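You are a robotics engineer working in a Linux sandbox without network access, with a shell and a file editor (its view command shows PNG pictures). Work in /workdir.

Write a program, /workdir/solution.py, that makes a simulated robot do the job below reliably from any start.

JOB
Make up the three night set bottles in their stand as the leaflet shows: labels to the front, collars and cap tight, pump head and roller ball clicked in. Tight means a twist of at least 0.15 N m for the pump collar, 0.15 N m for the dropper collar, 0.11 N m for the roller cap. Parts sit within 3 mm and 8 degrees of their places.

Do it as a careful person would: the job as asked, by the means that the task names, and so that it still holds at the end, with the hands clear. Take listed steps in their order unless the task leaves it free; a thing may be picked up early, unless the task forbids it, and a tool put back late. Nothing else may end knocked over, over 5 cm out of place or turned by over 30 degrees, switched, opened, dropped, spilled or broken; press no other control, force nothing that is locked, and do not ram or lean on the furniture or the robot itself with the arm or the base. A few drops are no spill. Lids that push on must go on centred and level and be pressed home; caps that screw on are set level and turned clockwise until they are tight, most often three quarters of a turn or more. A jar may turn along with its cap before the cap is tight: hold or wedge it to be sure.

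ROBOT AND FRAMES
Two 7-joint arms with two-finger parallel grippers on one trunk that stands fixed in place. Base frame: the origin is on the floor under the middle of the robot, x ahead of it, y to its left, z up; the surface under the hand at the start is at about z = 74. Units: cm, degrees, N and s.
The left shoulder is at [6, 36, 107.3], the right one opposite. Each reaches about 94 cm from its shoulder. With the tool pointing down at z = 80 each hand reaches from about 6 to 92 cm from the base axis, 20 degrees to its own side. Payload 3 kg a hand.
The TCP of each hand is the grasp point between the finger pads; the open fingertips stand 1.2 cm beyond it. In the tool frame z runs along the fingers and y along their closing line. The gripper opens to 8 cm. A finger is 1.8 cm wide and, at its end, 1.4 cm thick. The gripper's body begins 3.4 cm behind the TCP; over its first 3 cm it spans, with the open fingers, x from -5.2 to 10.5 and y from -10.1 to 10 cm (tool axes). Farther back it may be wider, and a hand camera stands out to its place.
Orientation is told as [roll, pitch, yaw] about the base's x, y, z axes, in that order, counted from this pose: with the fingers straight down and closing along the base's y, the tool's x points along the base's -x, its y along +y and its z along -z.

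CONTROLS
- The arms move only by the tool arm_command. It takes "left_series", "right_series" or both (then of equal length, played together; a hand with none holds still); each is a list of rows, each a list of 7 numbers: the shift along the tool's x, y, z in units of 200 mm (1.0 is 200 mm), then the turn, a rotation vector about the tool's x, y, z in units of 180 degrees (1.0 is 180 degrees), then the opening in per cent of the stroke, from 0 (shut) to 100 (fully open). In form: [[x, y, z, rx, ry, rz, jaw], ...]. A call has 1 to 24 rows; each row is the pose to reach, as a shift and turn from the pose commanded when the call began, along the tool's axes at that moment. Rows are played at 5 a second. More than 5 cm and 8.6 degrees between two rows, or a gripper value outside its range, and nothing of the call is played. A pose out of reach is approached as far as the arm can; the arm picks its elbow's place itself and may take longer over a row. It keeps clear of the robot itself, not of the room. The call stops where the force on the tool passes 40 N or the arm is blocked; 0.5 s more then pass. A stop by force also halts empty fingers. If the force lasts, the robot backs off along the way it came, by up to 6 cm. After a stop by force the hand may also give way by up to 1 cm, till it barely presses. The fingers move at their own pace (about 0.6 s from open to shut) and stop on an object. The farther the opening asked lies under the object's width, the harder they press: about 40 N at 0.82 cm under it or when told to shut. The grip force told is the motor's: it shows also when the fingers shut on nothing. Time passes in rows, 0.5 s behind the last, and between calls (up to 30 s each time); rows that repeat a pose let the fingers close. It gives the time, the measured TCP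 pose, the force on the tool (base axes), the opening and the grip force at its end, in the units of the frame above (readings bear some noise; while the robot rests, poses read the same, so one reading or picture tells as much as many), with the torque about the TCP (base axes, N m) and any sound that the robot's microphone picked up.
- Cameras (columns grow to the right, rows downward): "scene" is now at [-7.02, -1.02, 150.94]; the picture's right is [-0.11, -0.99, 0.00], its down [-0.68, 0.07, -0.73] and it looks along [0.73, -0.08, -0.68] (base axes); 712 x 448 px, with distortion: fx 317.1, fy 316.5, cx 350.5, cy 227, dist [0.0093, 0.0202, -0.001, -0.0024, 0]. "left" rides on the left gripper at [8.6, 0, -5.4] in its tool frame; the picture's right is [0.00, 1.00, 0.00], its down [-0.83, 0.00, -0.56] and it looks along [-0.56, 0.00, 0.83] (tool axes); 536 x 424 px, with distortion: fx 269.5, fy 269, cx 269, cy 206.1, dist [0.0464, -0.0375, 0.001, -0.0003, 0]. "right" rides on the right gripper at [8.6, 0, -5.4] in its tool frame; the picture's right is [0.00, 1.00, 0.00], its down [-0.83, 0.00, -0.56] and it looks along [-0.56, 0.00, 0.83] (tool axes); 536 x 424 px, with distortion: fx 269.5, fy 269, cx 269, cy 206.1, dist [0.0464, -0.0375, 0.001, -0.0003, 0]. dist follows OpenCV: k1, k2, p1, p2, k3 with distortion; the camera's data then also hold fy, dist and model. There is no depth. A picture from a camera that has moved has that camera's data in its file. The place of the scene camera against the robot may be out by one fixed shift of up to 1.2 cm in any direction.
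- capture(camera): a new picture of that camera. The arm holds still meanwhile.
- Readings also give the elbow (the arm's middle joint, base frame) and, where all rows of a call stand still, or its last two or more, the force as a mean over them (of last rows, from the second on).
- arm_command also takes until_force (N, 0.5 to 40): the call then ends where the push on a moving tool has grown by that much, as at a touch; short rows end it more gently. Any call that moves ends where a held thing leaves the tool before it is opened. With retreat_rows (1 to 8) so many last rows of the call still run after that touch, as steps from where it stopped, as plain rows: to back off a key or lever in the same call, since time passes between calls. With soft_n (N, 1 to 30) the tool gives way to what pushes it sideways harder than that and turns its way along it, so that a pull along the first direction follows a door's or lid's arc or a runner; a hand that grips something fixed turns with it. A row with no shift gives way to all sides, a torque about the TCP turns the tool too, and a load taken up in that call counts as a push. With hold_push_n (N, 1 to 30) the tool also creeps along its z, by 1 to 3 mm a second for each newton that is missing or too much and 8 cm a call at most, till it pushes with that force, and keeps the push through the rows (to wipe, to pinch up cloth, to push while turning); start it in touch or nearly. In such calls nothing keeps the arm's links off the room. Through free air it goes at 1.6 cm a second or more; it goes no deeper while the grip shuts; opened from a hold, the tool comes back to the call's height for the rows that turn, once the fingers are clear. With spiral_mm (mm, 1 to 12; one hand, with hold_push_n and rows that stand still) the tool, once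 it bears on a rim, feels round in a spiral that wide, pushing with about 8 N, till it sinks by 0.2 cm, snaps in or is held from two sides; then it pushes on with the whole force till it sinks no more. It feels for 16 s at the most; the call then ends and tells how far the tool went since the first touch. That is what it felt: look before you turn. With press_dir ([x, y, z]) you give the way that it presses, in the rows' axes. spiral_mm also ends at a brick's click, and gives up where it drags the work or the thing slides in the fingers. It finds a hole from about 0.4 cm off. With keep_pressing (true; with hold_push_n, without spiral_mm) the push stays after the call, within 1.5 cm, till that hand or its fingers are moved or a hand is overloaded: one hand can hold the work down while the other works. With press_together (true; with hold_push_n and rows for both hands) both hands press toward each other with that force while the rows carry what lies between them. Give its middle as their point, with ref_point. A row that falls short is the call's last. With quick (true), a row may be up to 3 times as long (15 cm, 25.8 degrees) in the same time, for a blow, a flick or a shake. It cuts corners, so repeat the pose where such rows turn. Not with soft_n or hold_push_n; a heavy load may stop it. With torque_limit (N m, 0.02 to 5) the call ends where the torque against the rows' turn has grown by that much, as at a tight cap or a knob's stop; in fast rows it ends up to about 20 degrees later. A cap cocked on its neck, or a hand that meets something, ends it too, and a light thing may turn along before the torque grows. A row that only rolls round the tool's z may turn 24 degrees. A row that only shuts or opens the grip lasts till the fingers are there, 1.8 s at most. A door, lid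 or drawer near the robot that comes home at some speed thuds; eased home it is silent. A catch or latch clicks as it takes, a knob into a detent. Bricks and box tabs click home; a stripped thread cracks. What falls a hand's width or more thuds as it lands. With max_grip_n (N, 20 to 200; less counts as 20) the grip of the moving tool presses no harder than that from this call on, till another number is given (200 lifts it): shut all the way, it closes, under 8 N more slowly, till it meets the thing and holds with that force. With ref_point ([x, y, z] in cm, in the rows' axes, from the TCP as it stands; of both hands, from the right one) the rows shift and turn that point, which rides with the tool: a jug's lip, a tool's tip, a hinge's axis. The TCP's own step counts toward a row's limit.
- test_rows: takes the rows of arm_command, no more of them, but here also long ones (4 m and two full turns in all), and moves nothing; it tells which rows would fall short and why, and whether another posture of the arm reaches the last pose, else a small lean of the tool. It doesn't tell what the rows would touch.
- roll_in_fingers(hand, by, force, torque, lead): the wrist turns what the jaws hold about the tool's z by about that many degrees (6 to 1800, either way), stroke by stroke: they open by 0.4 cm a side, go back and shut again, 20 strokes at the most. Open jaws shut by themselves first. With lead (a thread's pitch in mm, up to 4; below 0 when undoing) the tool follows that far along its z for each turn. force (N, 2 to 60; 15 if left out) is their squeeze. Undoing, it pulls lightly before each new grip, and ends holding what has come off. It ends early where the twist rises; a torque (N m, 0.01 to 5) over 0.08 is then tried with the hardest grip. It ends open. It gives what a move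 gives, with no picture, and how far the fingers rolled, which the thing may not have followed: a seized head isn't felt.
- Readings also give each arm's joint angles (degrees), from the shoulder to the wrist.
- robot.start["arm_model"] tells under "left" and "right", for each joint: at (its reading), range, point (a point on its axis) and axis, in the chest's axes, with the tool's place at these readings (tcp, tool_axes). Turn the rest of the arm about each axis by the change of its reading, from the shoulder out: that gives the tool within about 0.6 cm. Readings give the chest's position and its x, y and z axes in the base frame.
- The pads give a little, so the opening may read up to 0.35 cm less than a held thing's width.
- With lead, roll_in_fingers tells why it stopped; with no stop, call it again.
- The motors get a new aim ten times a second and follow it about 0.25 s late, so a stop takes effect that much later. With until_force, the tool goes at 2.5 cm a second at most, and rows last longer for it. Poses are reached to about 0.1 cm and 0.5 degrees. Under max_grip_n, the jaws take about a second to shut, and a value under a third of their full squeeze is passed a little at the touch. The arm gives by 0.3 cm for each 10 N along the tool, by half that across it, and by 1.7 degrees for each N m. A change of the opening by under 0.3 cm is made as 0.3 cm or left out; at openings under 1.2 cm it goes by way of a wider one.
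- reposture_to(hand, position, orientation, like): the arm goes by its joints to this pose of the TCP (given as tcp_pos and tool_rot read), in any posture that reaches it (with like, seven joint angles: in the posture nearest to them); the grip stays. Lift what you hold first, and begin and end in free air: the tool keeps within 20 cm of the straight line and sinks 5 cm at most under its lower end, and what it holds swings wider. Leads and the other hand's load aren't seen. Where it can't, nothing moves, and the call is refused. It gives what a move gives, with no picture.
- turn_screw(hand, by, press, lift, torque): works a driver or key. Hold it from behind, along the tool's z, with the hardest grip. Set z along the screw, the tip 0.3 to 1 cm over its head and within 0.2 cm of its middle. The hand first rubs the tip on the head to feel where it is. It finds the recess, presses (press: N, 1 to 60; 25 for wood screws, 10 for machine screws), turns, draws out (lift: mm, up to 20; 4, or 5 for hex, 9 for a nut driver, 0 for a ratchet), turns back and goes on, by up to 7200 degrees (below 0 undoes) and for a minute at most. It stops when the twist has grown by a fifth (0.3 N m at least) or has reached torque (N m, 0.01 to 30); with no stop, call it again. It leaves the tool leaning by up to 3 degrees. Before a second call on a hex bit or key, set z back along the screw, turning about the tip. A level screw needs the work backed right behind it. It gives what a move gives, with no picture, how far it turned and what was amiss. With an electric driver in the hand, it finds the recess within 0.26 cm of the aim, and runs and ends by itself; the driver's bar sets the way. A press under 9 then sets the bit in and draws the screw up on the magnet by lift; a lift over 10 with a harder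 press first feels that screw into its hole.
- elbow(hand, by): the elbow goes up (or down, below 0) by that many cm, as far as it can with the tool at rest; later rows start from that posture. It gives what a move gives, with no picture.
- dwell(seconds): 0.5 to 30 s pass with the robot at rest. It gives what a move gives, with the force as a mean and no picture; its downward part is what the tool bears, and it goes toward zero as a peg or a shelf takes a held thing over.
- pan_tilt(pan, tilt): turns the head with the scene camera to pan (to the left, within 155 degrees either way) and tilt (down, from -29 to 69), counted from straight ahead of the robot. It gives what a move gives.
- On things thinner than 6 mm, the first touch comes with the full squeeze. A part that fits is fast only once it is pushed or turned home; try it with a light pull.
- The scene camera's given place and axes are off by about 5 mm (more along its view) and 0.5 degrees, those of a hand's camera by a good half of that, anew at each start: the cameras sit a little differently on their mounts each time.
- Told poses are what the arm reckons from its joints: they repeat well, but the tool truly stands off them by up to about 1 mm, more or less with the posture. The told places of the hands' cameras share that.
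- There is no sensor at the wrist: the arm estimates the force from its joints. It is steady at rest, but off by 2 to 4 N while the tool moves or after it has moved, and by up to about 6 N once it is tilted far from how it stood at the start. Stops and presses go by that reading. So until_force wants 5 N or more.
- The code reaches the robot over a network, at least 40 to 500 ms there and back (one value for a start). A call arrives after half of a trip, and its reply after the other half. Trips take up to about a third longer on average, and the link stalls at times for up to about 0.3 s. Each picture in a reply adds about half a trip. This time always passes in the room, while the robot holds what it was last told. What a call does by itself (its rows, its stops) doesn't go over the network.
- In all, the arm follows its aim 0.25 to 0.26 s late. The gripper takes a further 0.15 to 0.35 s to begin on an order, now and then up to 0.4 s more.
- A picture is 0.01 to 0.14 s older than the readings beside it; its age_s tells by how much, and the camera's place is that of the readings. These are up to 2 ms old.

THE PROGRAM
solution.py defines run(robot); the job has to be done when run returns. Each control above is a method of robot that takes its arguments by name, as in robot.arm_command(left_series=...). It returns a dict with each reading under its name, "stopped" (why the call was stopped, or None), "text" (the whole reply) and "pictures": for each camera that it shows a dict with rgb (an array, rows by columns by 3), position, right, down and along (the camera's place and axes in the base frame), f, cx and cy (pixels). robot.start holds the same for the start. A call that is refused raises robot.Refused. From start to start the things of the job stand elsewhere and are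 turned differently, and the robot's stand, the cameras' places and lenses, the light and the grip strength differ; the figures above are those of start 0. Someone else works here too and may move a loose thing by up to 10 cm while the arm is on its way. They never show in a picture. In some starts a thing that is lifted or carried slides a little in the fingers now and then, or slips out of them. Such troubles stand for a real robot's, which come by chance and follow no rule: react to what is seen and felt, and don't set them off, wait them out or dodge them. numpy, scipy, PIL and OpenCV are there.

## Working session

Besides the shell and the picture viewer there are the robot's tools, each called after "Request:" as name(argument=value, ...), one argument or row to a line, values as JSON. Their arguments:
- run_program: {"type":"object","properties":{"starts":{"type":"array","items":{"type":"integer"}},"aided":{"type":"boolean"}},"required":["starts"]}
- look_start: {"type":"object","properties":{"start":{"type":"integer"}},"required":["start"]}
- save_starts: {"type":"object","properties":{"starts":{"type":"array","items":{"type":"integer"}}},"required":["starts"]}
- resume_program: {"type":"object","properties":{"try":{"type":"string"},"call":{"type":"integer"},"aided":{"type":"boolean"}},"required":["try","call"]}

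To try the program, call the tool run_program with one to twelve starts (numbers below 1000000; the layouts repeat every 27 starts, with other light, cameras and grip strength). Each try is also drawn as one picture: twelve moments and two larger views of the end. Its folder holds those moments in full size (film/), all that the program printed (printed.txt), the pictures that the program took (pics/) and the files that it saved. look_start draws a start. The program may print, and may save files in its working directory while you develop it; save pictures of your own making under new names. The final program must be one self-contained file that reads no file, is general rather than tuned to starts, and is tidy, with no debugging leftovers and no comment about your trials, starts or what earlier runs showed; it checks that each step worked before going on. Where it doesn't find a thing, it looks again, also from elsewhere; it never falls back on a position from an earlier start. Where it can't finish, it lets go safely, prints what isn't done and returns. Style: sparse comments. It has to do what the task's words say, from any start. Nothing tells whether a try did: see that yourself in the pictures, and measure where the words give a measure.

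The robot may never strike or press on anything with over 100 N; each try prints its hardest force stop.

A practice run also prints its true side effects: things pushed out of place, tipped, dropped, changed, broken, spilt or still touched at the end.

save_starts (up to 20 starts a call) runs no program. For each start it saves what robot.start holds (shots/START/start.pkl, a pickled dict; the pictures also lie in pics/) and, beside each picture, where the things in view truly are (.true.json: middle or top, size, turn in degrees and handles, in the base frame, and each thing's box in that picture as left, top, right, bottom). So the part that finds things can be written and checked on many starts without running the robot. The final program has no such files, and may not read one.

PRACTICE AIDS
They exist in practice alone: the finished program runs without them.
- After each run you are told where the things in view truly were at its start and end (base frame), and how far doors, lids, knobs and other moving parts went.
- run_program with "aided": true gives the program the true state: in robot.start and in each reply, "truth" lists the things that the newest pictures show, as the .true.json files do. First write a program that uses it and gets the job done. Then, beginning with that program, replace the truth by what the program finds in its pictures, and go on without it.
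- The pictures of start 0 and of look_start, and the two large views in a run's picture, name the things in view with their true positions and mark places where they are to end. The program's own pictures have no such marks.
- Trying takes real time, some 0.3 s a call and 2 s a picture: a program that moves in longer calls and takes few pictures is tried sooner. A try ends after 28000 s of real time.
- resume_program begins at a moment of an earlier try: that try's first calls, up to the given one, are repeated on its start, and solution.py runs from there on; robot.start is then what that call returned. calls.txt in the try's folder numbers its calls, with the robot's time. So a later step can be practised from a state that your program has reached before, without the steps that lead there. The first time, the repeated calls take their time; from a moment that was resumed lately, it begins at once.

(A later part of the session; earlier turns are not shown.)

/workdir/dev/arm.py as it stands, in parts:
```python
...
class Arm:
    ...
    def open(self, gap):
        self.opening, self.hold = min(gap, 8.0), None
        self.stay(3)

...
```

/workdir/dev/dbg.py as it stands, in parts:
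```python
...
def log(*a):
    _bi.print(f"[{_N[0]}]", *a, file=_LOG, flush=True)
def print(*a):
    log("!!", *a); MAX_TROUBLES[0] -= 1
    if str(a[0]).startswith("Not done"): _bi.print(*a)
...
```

```bash
cd /workdir/dev; f() { grep -av "^\[[0-9]*\]   " ../runs/069_start$1/log.txt | grep -a "REST\|DROP\|LIFT\|HELD\|COCK" | cut -c1-150; }; f 19 | grep -a -B2 -A32 -m1 HELD | tail -22; echo; f 0 | sed -n 8,24p; f 0 | tail -3; echo; f 2 | sed -n 76,92p
```

```text
[1083] LIFT 64 1083 1 86.4 85.4 87.3 -121.0 0 84.1 78.9 89.3 88.0 0 80.9 75.9 85.9 -90.0 0
[1086] HELD 64 85.2 84.3 86.1 -121.0 0 83.0 77.7 88.2 88.0 1 79.8 74.8 84.8 -89.0 0
[1137] REST 65 1137 85.2 84.3 86.1 -121.0 0 83.0 77.7 88.2 88.0 1 79.8 74.8 84.8 -89.0 0 | 0.37 0.23 [-0.09  0.04  0.78] 1.7
[1140] LIFT 65 1140 1 86.4 85.5 87.3 -121.0 0 84.1 78.9 89.3 88.0 0 80.9 75.9 85.9 -89.0 0
[1143] HELD 65 85.2 84.3 86.1 -121.0 0 83.0 77.7 88.2 88.0 1 79.8 74.8 84.8 -89.0 0
[1192] REST 66 1192 85.2 84.3 86.1 -120.0 0 83.0 77.7 88.2 89.0 1 79.8 74.8 84.8 -87.0 0 | 0.44 0.10 [-0.31  0.05  0.81] 0.4
[1197] LIFT 66 1197 1 86.3 85.4 87.3 -119.0 0 84.1 78.9 89.3 90.0 0 80.9 75.9 85.9 -87.0 0
[1200] HELD 66 85.2 84.3 86.1 -119.0 0 83.0 77.7 88.2 90.0 1 79.8 74.8 84.8 -87.0 0
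[1249] REST 67 1249 85.2 84.3 86.1 -118.0 0 83.0 77.7 88.2 91.0 1 79.8 74.8 84.8 -85.0 0 | 0.25 0.12 [-0.2   0.06  0.79] 0.4
[1257] LIFT 67 1257 1 85.3 84.3 86.2 -117.0 0 83.0 77.8 88.2 92.0 1 79.8 74.8 84.8 -85.0 0
[1259] DROP 67 0 2.98 0.0 0.025 0.014 -0.02 -0.045 -2.6 -0.402 -2.6
[1262] REST 68 1262 85.2 84.3 86.1 -117.0 0 83.0 77.7 88.2 92.0 1 79.8 74.8 84.8 -85.0 0 | 0.24 0.11 [-0.2   0.05  0.78] 0.8
[1266] LIFT 68 1266 1 85.3 84.3 86.2 -117.0 0 83.0 77.8 88.2 91.0 1 79.8 74.8 84.8 -85.0 0
[1267] DROP 68 0 2.59 0.0 0.018 0.004 -0.082 -0.02 0.0 0.1 -0.1
[1270] REST 69 1270 85.2 84.3 86.1 -117.0 0 83.0 77.7 88.2 91.0 1 79.8 74.8 84.8 -85.0 0 | 0.23 0.09 [-0.19  0.05  0.8 ] 0.5
[1276] LIFT 69 1276 1 85.3 84.3 86.2 -118.0 0 83.0 77.8 88.2 91.0 1 79.8 74.8 84.8 -85.0 0
[1278] DROP 69 0 3.34 0.0 -0.038 0.034 0.072 0.0 0.0 0.1 -0.1
[1281] REST 70 1281 85.2 84.3 86.1 -118.0 0 83.0 77.7 88.2 91.0 1 79.8 74.8 84.8 -85.0 0 | 0.25 0.14 [-0.18  0.06  0.8 ] 1.2
[1287] LIFT 70 1287 1 85.3 84.3 86.2 -118.0 1 83.0 77.8 88.2 91.0 1 79.8 74.8 84.8 -85.0 1
[1288] DROP 70 0 2.23 0.0 -0.013 -0.036 0.032 0.046 -1.5 0.2 -1.7
[1291] REST 71 1291 85.2 84.3 86.1 -118.0 0 83.0 77.7 88.2 91.0 1 79.8 74.8 84.8 -85.0 0 | 0.23 0.13 [-0.17  0.05  0.81] 0.9
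[1296] LIFT 71 1296 1 85.3 84.3 86.2 -118.0 1 83.0 77.8 88.2 92.0 1 79.8 74.8 84.8 -85.0 1

[241] LIFT 2 241 0 86.5 85.6 87.5 -102.0 2 84.3 79.0 89.5 -93.0 2 79.8 74.8 84.8 -97.0 0
[246] DROP 2 0 4.04 1.12 -0.023 -0.01 -0.023 0.015 1.0 -0.0 0.6
[249] REST 3 249 85.2 84.3 86.1 -104.0 0 83.0 77.7 88.2 -97.0 1 79.8 74.8 84.8 -97.0 0 | 0.81 0.43 [-0.04  0.07  1.08] 0.4
[254] LIFT 3 254 1 86.4 85.5 87.3 -105.0 0 84.1 78.9 89.4 -98.0 0 80.9 75.9 85.9 -96.0 0
[257] HELD 3 85.2 84.3 86.1 -106.0 0 83.0 77.7 88.2 -100.0 1 79.8 74.8 84.8 -97.0 0
[307] REST 4 307 85.2 84.3 86.1 -104.0 0 83.0 77.7 88.2 -98.0 1 79.8 74.8 84.8 -95.0 0 | 0.39 0.23 [0.01 0.13 1.1 ] 0.6
[310] LIFT 4 310 1 86.4 85.5 87.3 -105.0 0 84.2 79.0 89.4 -98.0 0 81.0 75.9 86.0 -96.0 0
[313] HELD 4 85.2 84.3 86.1 -105.0 0 83.0 77.7 88.2 -99.0 1 79.8 74.8 84.8 -96.0 0
[364] REST 5 364 85.2 84.3 86.1 -103.0 0 83.0 77.7 88.2 -98.0 1 79.8 74.8 84.8 -94.0 0 | 0.34 0.17 [0.03 0.15 1.17] 0.8
[369] LIFT 5 369 1 86.4 85.5 87.4 -100.0 2 84.2 78.9 89.4 -97.0 2 79.8 74.8 84.8 -94.0 1
[371] DROP 5 0 4.11 1.08 0.083 -0.003 0.021 -0.048 -0.201 -0.102 -0.399
[374] REST 6 374 85.4 84.5 86.3 -118.0 0 83.1 77.9 88.3 -93.0 0 79.8 74.8 84.8 -94.0 0 | 0.29 0.11 [0.01 0.12 1.11] 0.8
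[378] LIFT 6 378 0 86.5 85.5 87.6 -121.0 3 84.3 79.0 89.5 -96.0 3 79.8 74.8 84.8 -94.0 0
[381] DROP 6 0 3.17 1.12 0.049 -0.016 0.009 0.076 0.0 -0.2 0.1
[384] REST 7 384 85.4 84.4 86.3 -135.0 1 83.1 77.9 88.3 -94.0 1 79.8 74.8 84.8 -94.0 0 | 0.35 0.10 [0.01 0.12 1.1 ] 0.8
[390] LIFT 7 390 0 86.6 85.6 87.6 -136.0 3 84.3 79.0 89.6 -97.0 3 79.8 74.8 84.8 -94.0 1
[391] DROP 7 1 2.64 1.12 0.028 -0.037 -0.025 -0.026 0.001 -0.2 -0.001
[1514] REST 114 1514 85.4 84.4 86.5 -146.0 5 83.1 77.8 88.4 173.0 4 79.8 74.8 84.8 -94.0 0 | 0.37 0.11 [-0.17  0.11  1.08] 0.6
[1519] LIFT 114 1519 0 86.7 85.8 87.6 -156.0 1 84.4 79.2 89.7 157.0 1 79.8 74.8 84.8 -94.0 1
[1522] DROP 114 0 3.64 1.12 -0.015 0.036 -0.03 -0.042 0.0 0.1 0.0

[460] REST 25 460 85.4 84.4 86.4 -122.0 2 83.1 77.9 88.4 -94.0 2 79.8 74.8 84.8 -95.0 0 | 0.84 0.78 [-0.02  0.02  0.91] 2.5
[465] LIFT 25 465 0 86.6 85.7 87.5 -122.0 1 84.3 79.1 89.6 -94.0 1 79.8 74.8 84.8 -95.0 0
[466] DROP 25 0 3.89 1.09 0.024 0.016 -0.002 0.009 2.501 0.494 2.401
[469] REST 26 469 85.2 84.3 86.1 -123.0 0 83.0 77.7 88.2 -97.0 1 79.8 74.8 84.8 -95.0 0 | 0.81 0.41 [0.02 0.04 0.96] 1.0
[475] LIFT 26 475 1 86.4 85.5 87.3 -123.0 1 84.1 78.9 89.4 -98.0 1 79.8 74.8 84.8 -94.0 0
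[476] DROP 26 0 3.32 1.06 -0.035 0.026 -0.047 -0.117 -0.1 -0.2 -0.1
[479] REST 27 479 85.2 84.3 86.1 -123.0 0 83.0 77.7 88.2 -98.0 1 79.8 74.8 84.8 -94.0 0 | 0.79 0.40 [-0.03  0.01  0.91] 1.1
[483] LIFT 27 483 1 86.4 85.5 87.3 -125.0 0 84.2 79.0 89.4 -98.0 0 79.8 74.8 84.8 -94.0 0
[485] DROP 27 0 3.86 1.06 0.016 -0.008 -0.032 -0.034 0.0 0.4 0.3
[488] REST 28 488 85.2 84.3 86.1 -125.0 0 82.9 77.7 88.2 -99.0 1 79.8 74.8 84.8 -94.0 0 | 0.81 0.51 [-0.04  0.03  0.9 ] 1.5
[495] LIFT 28 495 1 86.4 85.5 87.3 -124.0 1 84.1 78.9 89.3 -100.0 1 79.8 74.8 84.8 -95.0 0
[496] DROP 28 0 4.41 1.06 -0.013 -0.01 0.011 0.016 -0.101 -0.2 -0.001
[499] REST 29 499 85.2 84.3 86.1 -123.0 0 83.0 77.7 88.2 -98.0 1 79.8 74.8 84.8 -95.0 0 | 0.81 0.42 [-0.04  0.04  0.95] 0.8
[505] LIFT 29 505 1 86.4 85.5 87.4 -124.0 1 84.2 79.0 89.4 -99.0 1 79.8 74.8 84.8 -95.0 0
[508] DROP 29 0 4.43 1.06 0.054 0.057 -0.013 -0.06 -2.6 0.4 -2.6
[511] REST 30 511 85.2 84.3 86.1 -125.0 0 83.0 77.7 88.2 -100.0 1 79.8 74.8 84.8 -95.0 0 | 0.78 0.39 [-0.04  0.05  0.94] 1.1
[515] LIFT 30 515 1 86.4 85.5 87.3 -125.0 0 84.1 78.9 89.3 -101.0 0 79.8 74.8 84.8 -95.0 0
```

```bash
cd /workdir/dev; grep -a -n -A22 "def start_thread" old/job_052.py; for s in 3 21; do grep -av "^\[[0-9]*\]   " ../runs/068_start$s/log.txt | grep -a "feel_collar" | awk '{printf "%s ", $6}'; echo; done;  grep -av "^\[[0-9]*\]   " ../runs/068_start3/log.txt | grep -a -B6 -A22 -m1 "== screw" | cut -c1-180
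```

```text
202:    def start_thread(self, arm):
203-        """The stem sits too tight for the collar to reach its thread; let fall together, they sink far enough now and then."""
204-        for k in range(80):
205-            stem = self.things["pump stem"]
206-            pos, axes = stem.world((0, 0, 1.95)), tool_axes(self.stand.yaw + 90)
207-            arm.opening = 2.4
208-            if k == 0:
209-                self.travel(arm, pos + 2.5 * UP, axes)
210-            arm.move(pos + 0.3 * UP, axes, 1.5)
211-            arm.settle(pos, axes, within=0.08)
212-            arm.grip(40)
213-            if not 0.95 < arm.gap < 1.28:
214-                self.release(arm)
215-                self.level_collar(arm)
216-                continue
217-            arm.move(pos + 1.2 * UP, axes, 0.5)
218-            if self.bottle_rose(arm, arm.pos[2] - pos[2]):
219-                arm.touch_down(pos[2])
220-                self.release(arm)
221-                return
222-            top = self.things["lotion bottle"].world((0, 0.08, 12.85 + DROPS[k % len(DROPS)]))
223-            arm.move(top + 0.3 * UP, axes, 1.0)
224-            arm.settle(top, axes, within=0.05)
87.5 87.51 87.49 87.5 87.48 87.71 87.48 87.49 87.49 87.49 87.52 87.51 87.5 87.53 87.48 87.5 87.5 87.5 87.49 87.49 87.49 87.52 87.49 87.61 87.52 87.49 87.48 87.5 87.51 87.53 87.51 87.5 87.38 87.52 87.51 87.49 87.5 87.49 87.51 87.72 87.5 87.5 87.5 87.53 87.51 87.48 87.64 87.51 87.52 87.52 87.49 87.48 87.52 87.48 87.52 87.5 87.49 87.52 88.24 87.49 87.49 87.68 87.5 87.48 87.52 87.64 87.51 87.5 87.5 87.52 87.51 87.48 87.5 87.48  88.88 87.67 87.75    
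87.58 87.58 87.59 87.58 87.59 87.79 87.57 87.57 87.58 87.58 87.57 87.57 87.57 87.59 87.58 87.59 87.57 87.59 87.57 87.58 87.58 87.57 87.57 87.54 87.59 87.58 87.58 87.59 87.59 87.57 87.58 87.58 87.59 87.58 87.6 87.59 87.57 87.58 87.59 87.58 87.59 87.56 87.56 87.57 87.56 87.59 87.57 87.56 87.57 87.57 87.59 87.59 87.57 87.59 87.59 87.59 87.76 87.57 87.57 87.57 87.6 87.56 87.57 87.6 87.57 87.58 87.57 87.59 87.59 87.58 87.58 87.57 87.58 87.57 87.58 87.59 87.57 87.57 87.59 87.55 
[511] -- feel_collar -0.08 z 87.53
[522] -- track_stand True [72.85  4.31 74.05] e[-0.05  0.11  0.05] eyaw -0.4 tilt 0.0/0 fit[0.57]
[522] -- inspect pump collar lotion  [73.3  10.71 74.95] e[-0.1   0.11  0.15] eyaw 1.5 tilt 1.0/0 | pump st [73.37 10.6  85.77] e[-0.13 -0.    0.07] tilt 0.9/2 | pump co [73.38 10.
[526] -- feel_collar -0.14 z 87.51
[538] -- feel_collar -0.15 z 87.5
[553] -- feel_collar -0.27 z 87.38
[554] == screw pump collar
[559] -- track_stand True [72.91  4.31 74.05] e[0.01 0.11 0.05] eyaw -0.4 tilt 0.0/0 fit[0.58]
[559] -- inspect pump collar lotion  [73.34 10.69 74.89] e[-0.06  0.09  0.09] eyaw 2.6 tilt 0.9/0 | pump st [73.4  10.62 85.64] e[-0.1   0.02  0.14] tilt 1.1/1 | pump co [73.4  10.
[566] -- stroke pump collar (150, 11, 0.3) 29 True Tz 0.07 
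[567] -- track_stand True [72.81  4.35 74.04] e[-0.09  0.15  0.04] eyaw -0.5 tilt 0.0/0 fit[0.52]
[567] -- thread_left pump collar 0.94 true [73.4, 10.5, 85.4] y159.0 t1 stand -94.0 fit[0.62]
[576] -- stroke pump collar (25, 18, 1.0) 25 False Tz -0.05 
[577] -- track_stand True [72.83  4.05 74.05] e[-0.07 -0.15  0.05] eyaw -1.0 tilt 0.0/0 fit[0.48]
[577] -- thread_left pump collar 1.05 true [73.4, 10.5, 85.4] y133.0 t2 stand -94.0 fit[0.27]
[585] -- stroke pump collar (150, 11, 0.3) 150 False Tz 0.02 
[586] -- track_stand True [72.91  4.37 74.07] e[0.01 0.17 0.07] eyaw 0.6 tilt 0.0/0 fit[0.58]
[586] -- thread_left pump collar 0.89 true [73.4, 10.6, 85.4] y-15.0 t2 stand -95.0 fit[0.63]
[594] -- stroke pump collar (150, 11, 0.3) 150 False Tz 0.0 
[595] -- track_stand True [72.9   4.34 74.08] e[0.   0.14 0.08] eyaw 0.5 tilt 0.0/0 fit[0.66]
[595] -- thread_left pump collar 0.95 true [73.4, 10.5, 85.4] y-162.0 t2 stand -95.0 fit[0.64]
[602] -- stroke pump collar (150, 11, 0.3) 150 False Tz 0.13 
[603] -- track_stand True [72.9   4.37 74.09] e[-0.    0.17  0.09] eyaw 0.4 tilt 0.0/0 fit[0.62]
[603] -- thread_left pump collar 0.91 true [73.4, 10.6, 85.4] y48.0 t1 stand -95.0 fit[0.65]
[612] -- stroke pump collar (150, 11, 0.3) 150 False Tz -0.24 
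[613] -- track_stand True [72.9   4.33 74.09] e[0.   0.13 0.09] eyaw 0.5 tilt 0.0/0 fit[0.71]
[613] -- thread_left pump collar 0.89 true [73.4, 10.6, 85.4] y-101.0 t0 stand -95.0 fit[0.71]
[613] !! the pump collar isn't on its thread
[613] == let_go
```

```bash
cd /workdir/dev; cat > a2.py <<'E'
import glob,re,numpy as np
np.set_printoptions(suppress=True,linewidth=200,precision=2)
rows=[]
for r in sorted(glob.glob('/workdir/runs/069_start*')):
    s=int(r.split('start')[1]); ev=[]
    for l in open(r+'/log.txt',errors='ignore'):
        w=l.replace('[',' ').replace(']',' ').replace('|',' ').split()
        if len(w)>1 and w[1] in('REST','LIFT','DROP','HELD','COCKED'): ev.append((w[1],[float(x) for x in w[2:]]))
    for i,(k,v) in enumerate(ev):
        if k=='HELD': break
        if k=='DROP' and i+2<len(ev) and ev[i+1][0]=='REST':
            a=ev[i+1][1]; held=i+3<len(ev) and ev[i+3][0]=='HELD'; li=ev[i-1][1]; nx=ev[i+2][1]
            prev=[e for e in ev[:i] if e[0]=='REST'][-1][1]
            rows.append(dict(s=s,k=v[0],touch=v[1],h=v[2],gap=v[3],gx=v[4],gy=v[5],dx=v[6],dy=v[7],tilt=v[8],ty=v[9],tx=v[10],c=a[2]<85.29,H=held,pc=prev[2]<85.29,
              cyaw=a[5]-a[15],syaw=a[10]-a[15],ctl=li[7],stl=li[12],dcy=a[5]-li[6],dsy=a[10]-li[11],lcy=nx[6]-a[5],n=a[1],zs=a[7],fs=a[8],ct=a[6],st=a[11]))
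R={k:np.array([r[k] for r in rows],float) for k in rows[0]}
import pickle; pickle.dump(R,open('r069.pkl','wb'))
print(len(rows),R['c'].sum(),R['H'].sum())
def by(name,x,edges):
    i=np.digitize(x,edges); print(name,*[f"<{e}: {int(R['c'][i==j].sum())}/{(i==j).sum()}({int(R['H'][i==j].sum())})" for j,e in enumerate(list(edges)+['inf'])],sep='  ')
by('touch',R['touch'],[.5]); by('prev c',R['pc'],[.5]); by('h',R['h'],[2.5,3,3.5,4,4.5]); by('dx',R['dx'],[-.08,-.04,0,.04,.08]); by('dy',R['dy'],[-.08,-.04,0,.04,.08]); by('tilt',R['tilt'],[-2,-1,-.3,.3,1,2])
by('syaw',R['syaw']%22.5,[3,6,9,12,15,18,21]); by('syaw90',R['syaw']%90,[10,20,30,40,50,60,70,80]); by('cyaw',R['cyaw']%360,list(range(30,360,30))); by('cyaw22',R['cyaw']%22.5,[3,6,9,12,15,18,21]);by('cyaw30',R['cyaw']%30,[4,8,12,16,20,24,27]); by('stl',R['stl'],[.5,1.5,2.5]); by('gap',R['gap'],[1.055,1.07,1.085,1.1,1.115])
for r in rows:
    if r['H']: print({k:round(float(v),2) for k,v in r.items()})
c=(R['c']>0)&(R['H']==0)
for k in('dcy','dsy','lcy','ct','st','zs','fs'): print(k,dict(zip(*[x.tolist() for x in np.unique(R[k][c],return_counts=True)])))
E
python3 a2.py
```

```text
801 123.0 10.0
touch  <0.5: 116/615(8)  <inf: 7/186(2)
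prev c  <0.5: 96/688(9)  <inf: 27/113(1)
h  <2.5: 16/126(1)  <3: 16/150(1)  <3.5: 25/129(2)  <4: 18/142(0)  <4.5: 27/124(3)  <inf: 21/130(3)
dx  <-0.08: 1/45(0)  <-0.04: 21/137(3)  <0: 48/202(5)  <0.04: 37/183(1)  <0.08: 13/155(1)  <inf: 3/79(0)
dy  <-0.08: 4/64(0)  <-0.04: 9/81(0)  <0: 54/280(6)  <0.04: 50/236(4)  <0.08: 4/73(0)  <inf: 2/67(0)
tilt  <-2: 5/61(0)  <-1: 16/74(2)  <-0.3: 6/46(0)  <0.3: 74/438(5)  <1: 5/55(0)  <2: 5/65(2)  <inf: 12/62(1)
syaw  <3: 11/148(5)  <6: 3/37(0)  <9: 0/14(0)  <12: 3/19(0)  <15: 8/70(0)  <18: 38/196(0)  <21: 51/230(3)  <inf: 9/87(2)
syaw90  <10: 9/85(4)  <20: 8/81(0)  <30: 4/52(2)  <40: 4/34(0)  <50: 29/181(4)  <60: 3/22(0)  <70: 26/131(0)  <80: 1/20(0)  <inf: 39/195(0)
cyaw  <30: 16/153(0)  <60: 22/158(0)  <90: 5/71(0)  <120: 9/42(3)  <150: 4/41(0)  <180: 0/4(0)  <210: 6/19(1)  <240: 11/57(0)  <270: 7/46(0)  <300: 0/12(0)  <330: 19/90(1)  <inf: 24/108(5)
cyaw22  <3: 12/104(0)  <6: 18/122(0)  <9: 19/106(2)  <12: 11/81(1)  <15: 15/88(4)  <18: 31/141(2)  <21: 14/116(1)  <inf: 3/43(0)
cyaw30  <4: 18/92(1)  <8: 8/95(0)  <12: 16/98(0)  <16: 19/124(3)  <20: 19/117(3)  <24: 18/113(2)  <27: 12/90(1)  <inf: 13/72(0)
stl  <0.5: 24/156(1)  <1.5: 49/343(2)  <2.5: 50/300(7)  <inf: 0/2(0)
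gap  <1.055: 4/37(0)  <1.07: 23/102(1)  <1.085: 43/310(3)  <1.1: 13/53(1)  <1.115: 18/182(2)  <inf: 22/117(3)
{'s': 0.0, 'k': 2.0, 'touch': 0.0, 'h': 4.04, 'gap': 1.12, 'gx': -0.02, 'gy': -0.01, 'dx': -0.02, 'dy': 0.01, 'tilt': 1.0, 'ty': -0.0, 'tx': 0.6, 'c': 1.0, 'H': 1.0, 'pc': 0.0, 'cyaw': -7.0, 'syaw': 0.0, 'ctl': 2.0, 'stl': 2.0, 'dcy': -2.0, 'dsy': -4.0, 'lcy': -1.0, 'n': 249.0, 'zs': 83.0, 'fs': 77.7, 'ct': 0.0, 'st': 1.0}
{'s': 16.0, 'k': 83.0, 'touch': 0.0, 'h': 3.41, 'gap': 1.12, 'gx': -0.0, 'gy': 0.01, 'dx': -0.07, 'dy': -0.01, 'tilt': -1.1, 'ty': 0.3, 'tx': -1.1, 'c': 1.0, 'H': 1.0, 'pc': 0.0, 'cyaw': -9.0, 'syaw': 110.0, 'ctl': 2.0, 'stl': 2.0, 'dcy': -1.0, 'dsy': -2.0, 'lcy': -2.0, 'n': 1099.0, 'zs': 83.0, 'fs': 77.7, 'ct': 0.0, 'st': 1.0}
{'s': 19.0, 'k': 59.0, 'touch': 0.0, 'h': 4.03, 'gap': 1.1, 'gx': 0.06, 'gy': -0.03, 'dx': 0.05, 'dy': -0.0, 'tilt': 2.3, 'ty': 0.2, 'tx': 2.1, 'c': 1.0, 'H': 1.0, 'pc': 0.0, 'cyaw': -29.0, 'syaw': 181.0, 'ctl': 2.0, 'stl': 2.0, 'dcy': 0.0, 'dsy': -1.0, 'lcy': -1.0, 'n': 849.0, 'zs': 82.9, 'fs': 77.7, 'ct': 0.0, 'st': 1.0}
{'s': 2.0, 'k': 69.0, 'touch': 0.0, 'h': 3.35, 'gap': 1.09, 'gx': -0.0, 'gy': 0.01, 'dx': -0.02, 'dy': -0.01, 'tilt': -0.0, 'ty': 0.1, 'tx': -0.0, 'c': 1.0, 'H': 1.0, 'pc': 0.0, 'cyaw': 199.0, 'syaw': -46.0, 'ctl': 0.0, 'stl': 0.0, 'dcy': 0.0, 'dsy': -1.0, 'lcy': -3.0, 'n': 919.0, 'zs': 83.0, 'fs': 77.7, 'ct': 0.0, 'st': 1.0}
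{'s': 21.0, 'k': 33.0, 'touch': 0.0, 'h': 4.54, 'gap': 1.07, 'gx': 0.01, 'gy': -0.02, 'dx': -0.04, 'dy': -0.03, 'tilt': 0.0, 'ty': 0.2, 'tx': 0.2, 'c': 1.0, 'H': 1.0, 'pc': 0.0, 'cyaw': -14.0, 'syaw': 0.0, 'ctl': 2.0, 'stl': 2.0, 'dcy': 0.0, 'dsy': -2.0, 'lcy': -3.0, 'n': 588.0, 'zs': 83.0, 'fs': 77.7, 'ct': 0.0, 'st': 1.0}
{'s': 24.0, 'k': 38.0, 'touch': 0.0, 'h': 4.68, 'gap': 1.08, 'gx': 0.0, 'gy': 0.03, 'dx': -0.0, 'dy': 0.02, 'tilt': -1.6, 'ty': -0.0, 'tx': -1.6, 'c': 1.0, 'H': 1.0, 'pc': 0.0, 'cyaw': -35.0, 'syaw': 0.0, 'ctl': 1.0, 'stl': 1.0, 'dcy': 0.0, 'dsy': -1.0, 'lcy': -2.0, 'n': 635.0, 'zs': 82.9, 'fs': 77.7, 'ct': 0.0, 'st': 1.0}
{'s': 3.0, 'k': 63.0, 'touch': 0.0, 'h': 4.37, 'gap': 1.08, 'gx': 0.0, 'gy': -0.04, 'dx': -0.03, 'dy': -0.01, 'tilt': -0.3, 'ty': -0.2, 'tx': -0.3, 'c': 1.0, 'H': 1.0, 'pc': 0.0, 'cyaw': 103.0, 'syaw': 133.0, 'ctl': 2.0, 'stl': 2.0, 'dcy': 0.0, 'dsy': -1.0, 'lcy': -2.0, 'n': 851.0, 'zs': 82.9, 'fs': 77.7, 'ct': 0.0, 'st': 1.0}
{'s': 5.0, 'k': 46.0, 'touch': 1.0, 'h': 4.58, 'gap': 1.1, 'gx': 0.01, 'gy': 0.01, 'dx': -0.05, 'dy': 0.03, 'tilt': 0.0, 'ty': -0.0, 'tx': 0.0, 'c': 1.0, 'H': 1.0, 'pc': 0.0, 'cyaw': -14.0, 'syaw': -45.0, 'ctl': 2.0, 'stl': 2.0, 'dcy': 1.0, 'dsy': 1.0, 'lcy': -3.0, 'n': 704.0, 'zs': 82.9, 'fs': 77.7, 'ct': 0.0, 'st': 1.0}
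{'s': 7.0, 'k': 77.0, 'touch': 1.0, 'h': 2.57, 'gap': 1.12, 'gx': -0.03, 'gy': 0.03, 'dx': -0.01, 'dy': 0.02, 'tilt': 0.0, 'ty': -0.1, 'tx': -0.0, 'c': 1.0, 'H': 1.0, 'pc': 0.0, 'cyaw': 103.0, 'syaw': 110.0, 'ctl': 2.0, 'stl': 2.0, 'dcy': 1.0, 'dsy': -2.0, 'lcy': -1.0, 'n': 1037.0, 'zs': 83.0, 'fs': 77.7, 'ct': 0.0, 'st': 1.0}
{'s': 9.0, 'k': 91.0, 'touch': 0.0, 'h': 2.09, 'gap': 1.06, 'gx': 0.04, 'gy': 0.03, 'dx': 0.01, 'dy': -0.01, 'tilt': 1.7, 'ty': -0.2, 'tx': 1.7, 'c': 1.0, 'H': 1.0, 'pc': 1.0, 'cyaw': 104.0, 'syaw': 134.0, 'ctl': 1.0, 'stl': 1.0, 'dcy': 0.0, 'dsy': 0.0, 'lcy': -2.0, 'n': 1189.0, 'zs': 82.9, 'fs': 77.7, 'ct': 0.0, 'st': 1.0}
dcy {-2.0: 3, -1.0: 13, 0.0: 71, 1.0: 22, 2.0: 4}
dsy {-3.0: 4, -2.0: 6, -1.0: 22, 0.0: 42, 1.0: 27, 2.0: 8, 3.0: 3, 4.0: 1}
lcy {-9.0: 2, -4.0: 3, -3.0: 2, -2.0: 13, -1.0: 26, 0.0: 44, 1.0: 8, 2.0: 5, 3.0: 3, 4.0: 3, 5.0: 1, 8.0: 1, 9.0: 1, 10.0: 1}
ct {0.0: 113}
st {1.0: 113}
zs {82.9: 37, 83.0: 76}
fs {77.7: 113}
```

```bash
cd /workdir; grep -a "^\[55[0-9]\]\|^\[56[0-9]\]" runs/068_start3/log.txt | cut -c1-260; ls runs/044* runs/045* runs/047* | head -40; cat runs/044*/printed.txt | head -40 | cut -c1-200
```

```text
[550]   856s l arm_2  p[73.4  10.49 88.84] r[-0.1, -0.2, -4.5] F[-0.3, 0.2, 2.1] Tz0.01 g1.89/0.0
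[551]   857s l arm_2  p[73.48 10.59 88.89] r[-0.1, -0.2, -4.4] F[-1.7, -0.8, 1.6] Tz-0.02 g1.89/0.0
[552]   858s l arm_2  p[73.43 10.56 88.81] r[0.0, -0.2, -4.5] F[-0.9, -0.5, 1.0] Tz-0.08 g1.89/0.1
[553]   863s l arm_23 {'until_force': 6} p[73.48 10.54 87.38] r[0.0, -0.2, -4.4] F[-1.8, 0.5, 2.2] Tz-0.08 g1.89/0.1 stopped in row 19 (left hand): the force on the tool changed by as much as was asked; the commanded pose now lies on the row's line, as far alo
[553] -- feel_collar -0.27 z 87.38
[554]   864s l arm_3  p[73.43 10.55 90.36] r[-0.1, -0.3, -4.4] F[-1.3, -1.0, 0.6] Tz-0.18 g1.89/0.0
[554] == screw pump collar
[555]   865s l arm_1  p[73.42 10.56 91.3 ] r[0.0, -0.2, -4.5] F[-1.4, -0.5, 0.6] Tz-0.04 g1.89/0.1
[556]   867s l arm_10  p[74.05  9.4  93.02] r[0.0, 0.3, -61.9] F[-2.2, 0.4, 1.3] Tz0.01 g1.89/0.0
[557]   capture left
[558]   870s l arm_12  p[74.81 10.78 93.01] r[-0.3, 0.2, 2.0] F[-2.6, -1.3, 1.0] Tz0.06 g1.89/0.0
[559]   capture left
[559] -- track_stand True [72.91  4.31 74.05] e[0.01 0.11 0.05] eyaw -0.4 tilt 0.0/0 fit[0.58]
[559] -- inspect pump collar lotion  [73.34 10.69 74.89] e[-0.06  0.09  0.09] eyaw 2.6 tilt 0.9/0 | pump st [73.4  10.62 85.64] e[-0.1   0.02  0.14] tilt 1.1/1 | pump co [73.4  10.61 84.35] e[0.   0.01 0.05] tilt 1.6/0 fit[0.49, 0.47, 0.6]
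[560]   874s l arm_11  p[73.33 10.61 90.13] r[-0.2, -0.2, 64.5] F[-1.0, -0.7, 4.0] Tz-0.08 g4.21/0.1
[561]   876s l arm_6 {'until_force': 10} p[73.42 10.56 85.97] r[0.2, 0.1, 64.4] F[-1.9, -1.6, 2.0] Tz-0.08 g4.21/0.0
[562]   877s l arm_2  p[73.42 10.55 85.58] r[0.2, 0.1, 64.4] F[-1.8, 0.8, 1.8] Tz0.1 g4.21/0.0
[563]   878s l arm_4 {'max_grip_n': 40} p[73.47 10.56 85.71] r[0.1, 0.0, 64.4] F[-1.4, 0.2, 3.6] Tz0.02 g3.13/31.5
[564]   880s l arm_3  p[73.53 10.51 85.69] r[0.0, -0.1, 64.5] F[-5.1, 1.7, 15.3] Tz-0.06 g3.13/32.1
[565]   882s l arm_22 {'torque_limit': 0.3} p[73.49 10.5  85.73] r[0.1, 0.0, 35.7] F[-1.4, -0.9, 3.5] Tz0.07 g3.13/31.5 stopped in row 5 (left hand): the torque grew by the amount asked; the commanded pose is now the measured one
[566]   883s l arm_3  p[73.48 10.52 85.63] r[0.1, 0.0, 35.7] F[0.1, -0.1, 0.6] Tz-0.06 g4.24/0.1
[566] -- stroke pump collar (150, 11, 0.3) 29 True Tz 0.07 
[567]   capture left
[567] -- track_stand True [72.81  4.35 74.04] e[-0.09  0.15  0.04] eyaw -0.5 tilt 0.0/0 fit[0.52]
[567] -- thread_left pump collar 0.94 true [73.4, 10.5, 85.4] y159.0 t1 stand -94.0 fit[0.62]
[568]   885s l arm_2  p[73.54 10.58 85.63] r[0.0, 0.1, 64.7] F[0.3, -1.0, 0.8] Tz-0.13 g4.24/0.1
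[569]   886s l arm_2  p[73.31 10.51 85.67] r[0.1, 0.1, 64.3] F[-0.5, -1.8, 1.5] Tz0.02 g4.24/0.0
runs/044_start3:
calls.txt
film
film.png
log.txt
pics
printed.txt
solution.py
v0003.pkl
v0011.pkl
v0019.pkl
v0029.pkl
v0037.pkl
v0047.pkl
v0059.pkl
v0071.pkl
v0080.pkl
v0088.pkl
v0098.pkl
v0107.pkl
v0109.pkl

runs/045_start3:
calls.txt
film
film.png
log.txt
pics
printed.txt
solution.py
v0003.pkl
v0010.pkl
v0020.pkl
v0027.pkl
v0034.pkl
v0043.pkl
v0051.pkl
v0058.pkl
v0065.pkl
v0072.pkl
```

```bash
cd /workdir; for r in 044 047 048; do echo "#### $r"; sed -n '/^def experiment/,$p' runs/${r}_start*/solution.py | head -40 | cut -c1-220; tail -25 runs/${r}_start*/solution.py | cut -c1-200 | head -0; done; grep -av "^\[[0-9]*\]   " runs/044*/log.txt | cut -c1-230 | head -30
```

```text
#### 044
#### 047
#### 048
[3] TRUE pump col [73.4, 10.5, 85.4] [84.4, 86.3] y-23.0 t1 | pump ste [73.5, 10.6, 83.1] [77.9, 88.4] y-55.0 t1 | lotion b [73.4, 10.6, 79.8] [74.8, 84.8] y-95.0 t0 |
[10] DROP collar 1
[11] TRUE pump col [73.4, 10.5, 85.4] [84.4, 86.4] y-26.0 t2 | pump ste [73.5, 10.6, 83.1] [77.9, 88.4] y-54.0 t2 | lotion b [73.4, 10.6, 79.8] [74.8, 84.8] y-95.0 t0 |
[18] DROP collar 1
[19] TRUE pump col [73.4, 10.5, 85.4] [84.4, 86.4] y-27.0 t2 | pump ste [73.5, 10.6, 83.1] [77.9, 88.4] y-55.0 t2 | lotion b [73.4, 10.6, 79.8] [74.8, 84.8] y-95.0 t0 |
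[28] DROP collar 1.2
[29] TRUE pump col [73.4, 10.6, 85.4] [84.4, 86.4] y-30.0 t2 | pump ste [73.5, 10.6, 83.1] [77.9, 88.4] y-53.0 t2 | lotion b [73.4, 10.6, 79.8] [74.8, 84.8] y-95.0 t0 |
[36] DROP collar 2
[37] TRUE pump col [73.5, 10.5, 85.4] [84.4, 86.5] y-32.0 t5 | pump ste [73.5, 10.6, 83.1] [77.9, 88.4] y-49.0 t4 | lotion b [73.4, 10.6, 79.8] [74.8, 84.8] y-95.0 t0 |
[46] DROP collar 2
[47] TRUE pump col [73.4, 10.6, 85.4] [84.4, 86.4] y-34.0 t2 | pump ste [73.5, 10.6, 83.1] [77.9, 88.4] y-49.0 t2 | lotion b [73.4, 10.6, 79.8] [74.8, 84.8] y-95.0 t0 |
[58] DROP collar 3
[59] TRUE pump col [73.5, 10.5, 85.4] [84.4, 86.5] y-35.0 t5 | pump ste [73.5, 10.6, 83.1] [77.9, 88.4] y-49.0 t3 | lotion b [73.4, 10.6, 79.8] [74.8, 84.8] y-94.0 t0 |
[70] DROP collar 3
[71] TRUE pump col [73.6, 10.5, 85.4] [84.4, 86.5] y-38.0 t6 | pump ste [73.5, 10.6, 83.1] [77.9, 88.4] y-49.0 t4 | lotion b [73.4, 10.6, 79.8] [74.8, 84.8] y-94.0 t0 |
[79] DROP both 1.5
[80] TRUE pump col [73.4, 10.5, 85.4] [84.4, 86.4] y-23.0 t2 | pump ste [73.5, 10.6, 83.1] [77.9, 88.4] y-51.0 t2 | lotion b [73.4, 10.5, 79.8] [74.8, 84.8] y-94.0 t0 |
[87] DROP both 1.5
[88] TRUE pump col [73.4, 10.5, 85.4] [84.4, 86.4] y-20.0 t2 | pump ste [73.5, 10.6, 83.1] [77.9, 88.4] y-54.0 t2 | lotion b [73.4, 10.5, 79.8] [74.8, 84.8] y-94.0 t0 |
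[97] DROP both 3
[98] TRUE pump col [73.4, 10.5, 85.4] [84.4, 86.4] y-16.0 t2 | pump ste [73.5, 10.6, 83.1] [77.9, 88.4] y-52.0 t2 | lotion b [73.4, 10.6, 79.8] [74.8, 84.8] y-95.0 t0 |
[106] DROP both 3
[107] TRUE pump col [73.4, 10.6, 85.2] [84.3, 86.1] y-16.0 t0 | pump ste [73.5, 10.6, 82.9] [77.7, 88.2] y-52.0 t1 | lotion b [73.4, 10.6, 79.8] [74.8, 84.8] y-94.0 t0 |
[109] TRUE pump col [73.4, 10.6, 85.2] [84.3, 86.1] y-16.0 t0 | pump ste [73.5, 10.6, 82.9] [77.7, 88.2] y-52.0 t1 | lotion b [73.4, 10.6, 79.8] [74.8, 84.8] y-94.0 t0 |
```

```bash
cd /workdir; tail -42 runs/044_start3/solution.py | cut -c1-240; head -60 runs/044*/log.txt | cut -c1-200
```

```text
        down(a, held, goal, **k)
        return held

    def roll(a, name, by, torque, n=3):
        for i in range(n):
            r = a.call("roll_in_fingers", hand=a.side, by=by, force=15, torque=torque, lead=3); a.opening = a.gap; a.look(); T(name)
            if "stopped:" in r["text"]: break


    a = L
    C = np.array([73.42, 10.57, 86.2]); D = np.array([-.17, .05, -1]); Y = 75
    a.opening = 0
    def TT():
        a.look(); log("TRUE", *[f"{n[:8]} {_TR[n]['centre']} {_TR[n]['foot_top_z']} y{_TR[n]['yaw']} t{_TR[n]['tilt']} |" for n in ("pump collar", "pump stem", "lotion bottle")])
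    def regrip():
        a.open(4.4); a.move(C + UP * .3, tool_axes(Y), 1); a.settle(C, tool_axes(Y), within=.06); a.grip(60)
    def check(tag):
        a.move([*C[:2], a.pos[2] + .6], tool_axes(a.yaw), .3); a.look()
        up = _TR["lotion bottle"]["foot_top_z"][0] > 74.95
        log("RESULT", tag, "ENGAGED" if up else "free", _TR["pump stem"]["foot_top_z"], _TR["pump collar"]["foot_top_z"])
        a.shift([0, 0, -.6], .3)
        return up
    A = tool_axes(-4); X = np.array([73.44, 10.57, 0])
    caught = lambda: _TR["pump collar"]["centre"][2] < 85.29
    def again():
        t = _TR["pump collar"]; g = np.r_[t["centre"][:2], t["centre"][2] + .85]
        a.move(g + UP * .3, A, 1.5); a.settle(g, A, within=.06); a.grip(40)
    a.open(4.4); a.move(a.pos, A); TT()
    for h in (1, 1, 1.2, 2, 2, 3, 3):
        again()
        a.move(X + UP * (86.5 + h), A, 1); a.settle(X + UP * (86.23 + h), A)
        a.open(4.4); log("DROP collar", h); TT()
        if caught(): break
    if not caught() and _TR["pump collar"]["centre"][2] > 85.5:
        again(); a.move(X + UP * a.pos[2], A); a.shift([0, 0, -2], .1, until_force=6); a.open(4.4); TT()
    for h in (1.5, 1.5, 3, 3, 4.5, 4.5, 6, 6):
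        if caught(): break
        t = _TR["pump stem"]; g = np.array([73.46, 10.56, t["foot_top_z"][1] - .7])
        a.move(g + UP * .3, A, 1.5); a.settle(g, A, within=.06); a.grip(40)
        a.move(X + UP * (87.95 + h), A, 1); a.settle(X + UP * (87.65 + h), A)
        a.open(4.4); log("DROP both", h); TT()
    a.shift([0, 0, 5]); TT()
[1]   252s l arm_3  p[73.49 10.63 86.45] r[0.1, -0.2, 75.9] F[-0.9, -1.2, 3.7] Tz-0.02 g4.37/0.0 stops so far: 1, the hardest at 56 N
[2]   255s l arm_14  p[73.44 10.63 86.42] r[0.0, -0.2, -4.4] F[-1.6, -0.3, 2.7] Tz-0.08 g4.37/0.1 stops so far: 1, the hardest at 56 N
[3]   capture left
[3] TRUE pump col [73.4, 10.5, 85.4] [84.4, 86.3] y-23.0 t1 | pump ste [73.5, 10.6, 83.1] [77.9, 88.4] y-55.0 t1 | lotion b [73.4, 10.6, 79.8] [74.8, 84.8] y-95.0 t0 |
[4]   256s l arm_1  p[73.41 10.49 86.56] r[0.0, 0.2, -3.9] F[-1.0, -0.6, 0.5] Tz0.0 g4.37/0.0 stops so far: 1, the hardest at 56 N
[5]   257s l arm_2  p[73.44 10.5  86.21] r[0.0, 0.1, -3.9] F[-1.9, 0.8, 1.8] Tz0.07 g4.37/0.1 stops so far: 1, the hardest at 56 N
[6]   259s l arm_4 {'max_grip_n': 40} p[73.4  10.49 86.24] r[0.0, 0.1, -3.9] F[-1.5, 0.8, 1.0] Tz0.06 g3.08/31.5 stops so far: 1, the hardest at 56 N
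[7]   260s l arm_2  p[73.48 10.55 87.52] r[0.0, 0.1, -3.9] F[-0.6, 0.4, -2.4] Tz0.06 g3.08/32.1 stops so far: 1, the hardest at 56 N
[8]   260s l arm_2  p[73.4  10.56 87.24] r[0.0, 0.1, -3.9] F[0.3, -0.1, 2.0] Tz-0.15 g3.08/31.8 stops so far: 1, the hardest at 56 N
[9]   262s l arm_2  p[73.42 10.56 87.21] r[0.0, 0.1, -3.9] F[-1.2, -0.9, 3.8] Tz0.08 g3.08/32.3 stops so far: 1, the hardest at 56 N
[10]   263s l arm_3  p[73.42 10.55 87.2 ] r[0.0, 0.1, -3.9] F[-1.1, -0.8, 3.6] Tz0.08 g4.37/0.1 stops so far: 1, the hardest at 56 N
[10] DROP collar 1
[11]   capture left
[11] TRUE pump col [73.4, 10.5, 85.4] [84.4, 86.4] y-26.0 t2 | pump ste [73.5, 10.6, 83.1] [77.9, 88.4] y-54.0 t2 | lotion b [73.4, 10.6, 79.8] [74.8, 84.8] y-95.0 t0 |
[12]   264s l arm_1  p[73.45 10.55 86.64] r[-0.1, 0.1, -3.9] F[-1.2, -2.5, 3.7] Tz0.02 g4.37/0.1 stops so far: 1, the hardest at 56 N
[13]   265s l arm_2  p[73.36 10.49 86.2 ] r[0.0, 0.1, -4.0] F[-0.5, 0.1, 1.3] Tz-0.05 g4.37/0.1 stops so far: 1, the hardest at 56 N
[14]   266s l arm_4 {'max_grip_n': 40} p[73.38 10.51 86.2 ] r[0.0, 0.1, -3.9] F[-0.5, -0.1, 1.4] Tz-0.06 g3.1/32.2 stops so far: 1, the hardest at 56 N
[15]   267s l arm_2  p[73.47 10.51 87.48] r[0.0, 0.1, -3.9] F[-1.2, -0.5, 1.2] Tz0.04 g3.1/31.6 stops so far: 1, the hardest at 56 N
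[16]   268s l arm_2  p[73.37 10.67 87.14] r[0.0, 0.1, -4.0] F[-0.5, -0.5, 0.6] Tz0.12 g3.1/31.7 stops so far: 1, the hardest at 56 N
[17]   269s l arm_2  p[73.45 10.59 87.31] r[0.0, 0.1, -3.9] F[-1.7, -3.3, 1.5] Tz-0.01 g3.1/32.1 stops so far: 1, the hardest at 56 N
[18]   271s l arm_3  p[73.44 10.5  87.32] r[0.1, -0.4, -3.9] F[-0.4, 0.5, 1.7] Tz-0.06 g4.4/0.0 stops so far: 1, the hardest at 56 N
[18] DROP collar 1
[19]   capture left
[19] TRUE pump col [73.4, 10.5, 85.4] [84.4, 86.4] y-27.0 t2 | pump ste [73.5, 10.6, 83.1] [77.9, 88.4] y-55.0 t2 | lotion b [73.4, 10.6, 79.8] [74.8, 84.8] y-95.0 t0 |
[20]   272s l arm_1  p[73.38 10.47 86.56] r[-0.1, 0.1, -4.5] F[-1.1, -0.7, 1.4] Tz0.05 g4.4/0.1 stops so far: 1, the hardest at 56 N
[21]   273s l arm_2  p[73.43 10.57 86.21] r[-0.1, 0.1, -3.7] F[-1.1, 1.7, 1.0] Tz0.01 g4.4/0.1 stops so far: 1, the hardest at 56 N
[22]   274s l arm_2  p[73.44 10.57 86.23] r[-0.1, 0.1, -3.7] F[-0.9, 0.8, 1.5] Tz-0.02 g4.4/0.0 stops so far: 1, the hardest at 56 N
[23]   275s l arm_2  p[73.36 10.43 86.31] r[-0.1, 0.1, -3.7] F[-1.9, 0.3, 1.8] Tz-0.07 g4.4/0.0 stops so far: 1, the hardest at 56 N
[24]   276s l arm_2  p[73.41 10.5  86.18] r[-0.1, 0.1, -3.7] F[-2.0, -0.3, 0.6] Tz-0.02 g4.4/0.1 stops so far: 1, the hardest at 56 N
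[25]   277s l arm_4 {'max_grip_n': 40} p[73.4  10.51 86.21] r[0.0, 0.1, -3.7] F[-3.0, 1.9, 0.4] Tz-0.29 g3.13/32.0 stops so far: 1, the hardest at 56 N
[26]   278s l arm_2  p[73.46 10.58 87.69] r[-0.1, 0.1, -4.2] F[-1.2, -1.8, 0.6] Tz-0.09 g3.13/32.2 stops so far: 1, the hardest at 56 N
[27]   279s l arm_2  p[73.45 10.58 87.48] r[-0.1, 0.1, -4.2] F[-2.0, -3.0, 1.4] Tz-0.14 g3.13/31.9 stops so far: 1, the hardest at 56 N
[28]   281s l arm_3  p[73.45 10.58 87.47] r[-0.1, 0.1, -4.2] F[-1.9, -2.9, 1.4] Tz-0.14 g4.43/0.0 stops so far: 1, the hardest at 56 N
[28] DROP collar 1.2
[29]   capture left
[29] TRUE pump col [73.4, 10.6, 85.4] [84.4, 86.4] y-30.0 t2 | pump ste [73.5, 10.6, 83.1] [77.9, 88.4] y-53.0 t2 | lotion b [73.4, 10.6, 79.8] [74.8, 84.8] y-95.0 t0 |
[30]   282s l arm_1  p[73.36 10.57 86.59] r[-0.1, 0.0, -3.7] F[-0.3, -0.6, 2.3] Tz-0.1 g4.43/0.1 stops so far: 1, the hardest at 56 N
[31]   283s l arm_2  p[73.4  10.6  86.23] r[-0.1, 0.0, -3.7] F[0.8, -0.2, 3.1] Tz0.07 g4.43/0.0 stops so far: 1, the hardest at 56 N
[32]   284s l arm_4 {'max_grip_n': 40} p[73.4  10.6  86.19] r[-0.1, 0.0, -3.7] F[0.5, -0.2, 3.0] Tz0.06 g3.13/32.2 stops so far: 1, the hardest at 56 N
[33]   286s l arm_4  p[73.4  10.6  88.48] r[-0.1, 0.0, -4.2] F[0.0, -0.6, -2.1] Tz0.0 g3.13/31.4 stops so far: 1, the hardest at 56 N
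[34]   287s l arm_2  p[73.47 10.6  88.32] r[-0.1, 0.0, -4.2] F[-0.9, -0.6, 0.3] Tz0.11 g3.13/31.7 stops so far: 1, the hardest at 56 N
[35]   288s l arm_2  p[73.46 10.58 88.22] r[-0.1, 0.0, -4.2] F[-0.9, -1.4, 0.6] Tz-0.06 g3.13/32.1 stops so far: 1, the hardest at 56 N
[36]   289s l arm_3  p[73.47 10.57 88.21] r[-0.1, 0.0, -4.2] F[-0.9, -1.2, 0.7] Tz-0.06 g4.43/0.0 stops so far: 1, the hardest at 56 N
[36] DROP collar 2
[37]   capture left
[37] TRUE pump col [73.5, 10.5, 85.4] [84.4, 86.5] y-32.0 t5 | pump ste [73.5, 10.6, 83.1] [77.9, 88.4] y-49.0 t4 | lotion b [73.4, 10.6, 79.8] [74.8, 84.8] y-95.0 t0 |
[38]   290s l arm_2  p[73.45 10.49 86.57] r[0.3, 0.0, -3.8] F[-1.0, 0.6, 5.0] Tz0.0 g4.43/0.1 stops so far: 1, the hardest at 56 N
[39]   292s l arm_2  p[73.55 10.45 86.22] r[0.2, 0.0, -3.8] F[-1.9, -0.3, 1.4] Tz-0.01 g4.43/0.2 stops so far: 1, the hardest at 56 N
[40]   292s l arm_2  p[73.56 10.48 86.17] r[0.2, 0.1, -3.8] F[-2.2, -0.2, 0.4] Tz0.03 g4.43/0.1 stops so far: 1, the hardest at 56 N
[41]   294s l arm_4 {'max_grip_n': 40} p[73.56 10.47 86.3 ] r[0.2, 0.0, -3.8] F[-1.4, -0.1, 0.4] Tz-0.02 g3.13/31.9 stops so far: 1, the hardest at 56 N
[42]   295s l arm_3  p[73.42 10.64 88.41] r[0.2, -0.1, -4.3] F[0.9, 0.2, 0.2] Tz0.0 g3.13/31.5 stops so far: 1, the hardest at 56 N
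[43]   296s l arm_2  p[73.43 10.5  88.23] r[0.2, -0.1, -4.3] F[1.1, 0.6, 1.3] Tz-0.04 g3.13/31.9 stops so far: 1, the hardest at 56 N
[44]   297s l arm_2  p[73.41 10.59 88.26] r[0.2, -0.1, -4.3] F[1.1, 0.4, 0.8] Tz-0.03 g3.13/31.6 stops so far: 1, the hardest at 56 N
[45]   298s l arm_2  p[73.42 10.58 88.24] r[0.2, -0.1, -4.3] F[0.7, 0.9, 0.6] Tz-0.02 g3.13/31.6 stops so far: 1, the hardest at 56 N
[46]   300s l arm_3  p[73.41 10.58 88.24] r[0.2, -0.1, -4.3] F[0.5, 0.8, 0.8] Tz-0.03 g4.43/0.0 stops so far: 1, the hardest at 56 N
[46] DROP collar 2
[47]   capture left
[47] TRUE pump col [73.4, 10.6, 85.4] [84.4, 86.4] y-34.0 t2 | pump ste [73.5, 10.6, 83.1] [77.9, 88.4] y-49.0 t2 | lotion b [73.4, 10.6, 79.8] [74.8, 84.8] y-95.0 t0 |
[48]   301s l arm_2  p[73.38 10.61 86.55] r[-0.3, 0.0, -4.0] F[-1.9, 0.8, 0.8] Tz0.02 g4.43/0.2 stops so far: 1, the hardest at 56 N
[49]   302s l arm_2  p[73.39 10.6  86.21] r[-0.3, 0.0, -4.0] F[-1.6, 0.5, 1.4] Tz0.23 g4.43/0.1 stops so far: 1, the hardest at 56 N
```

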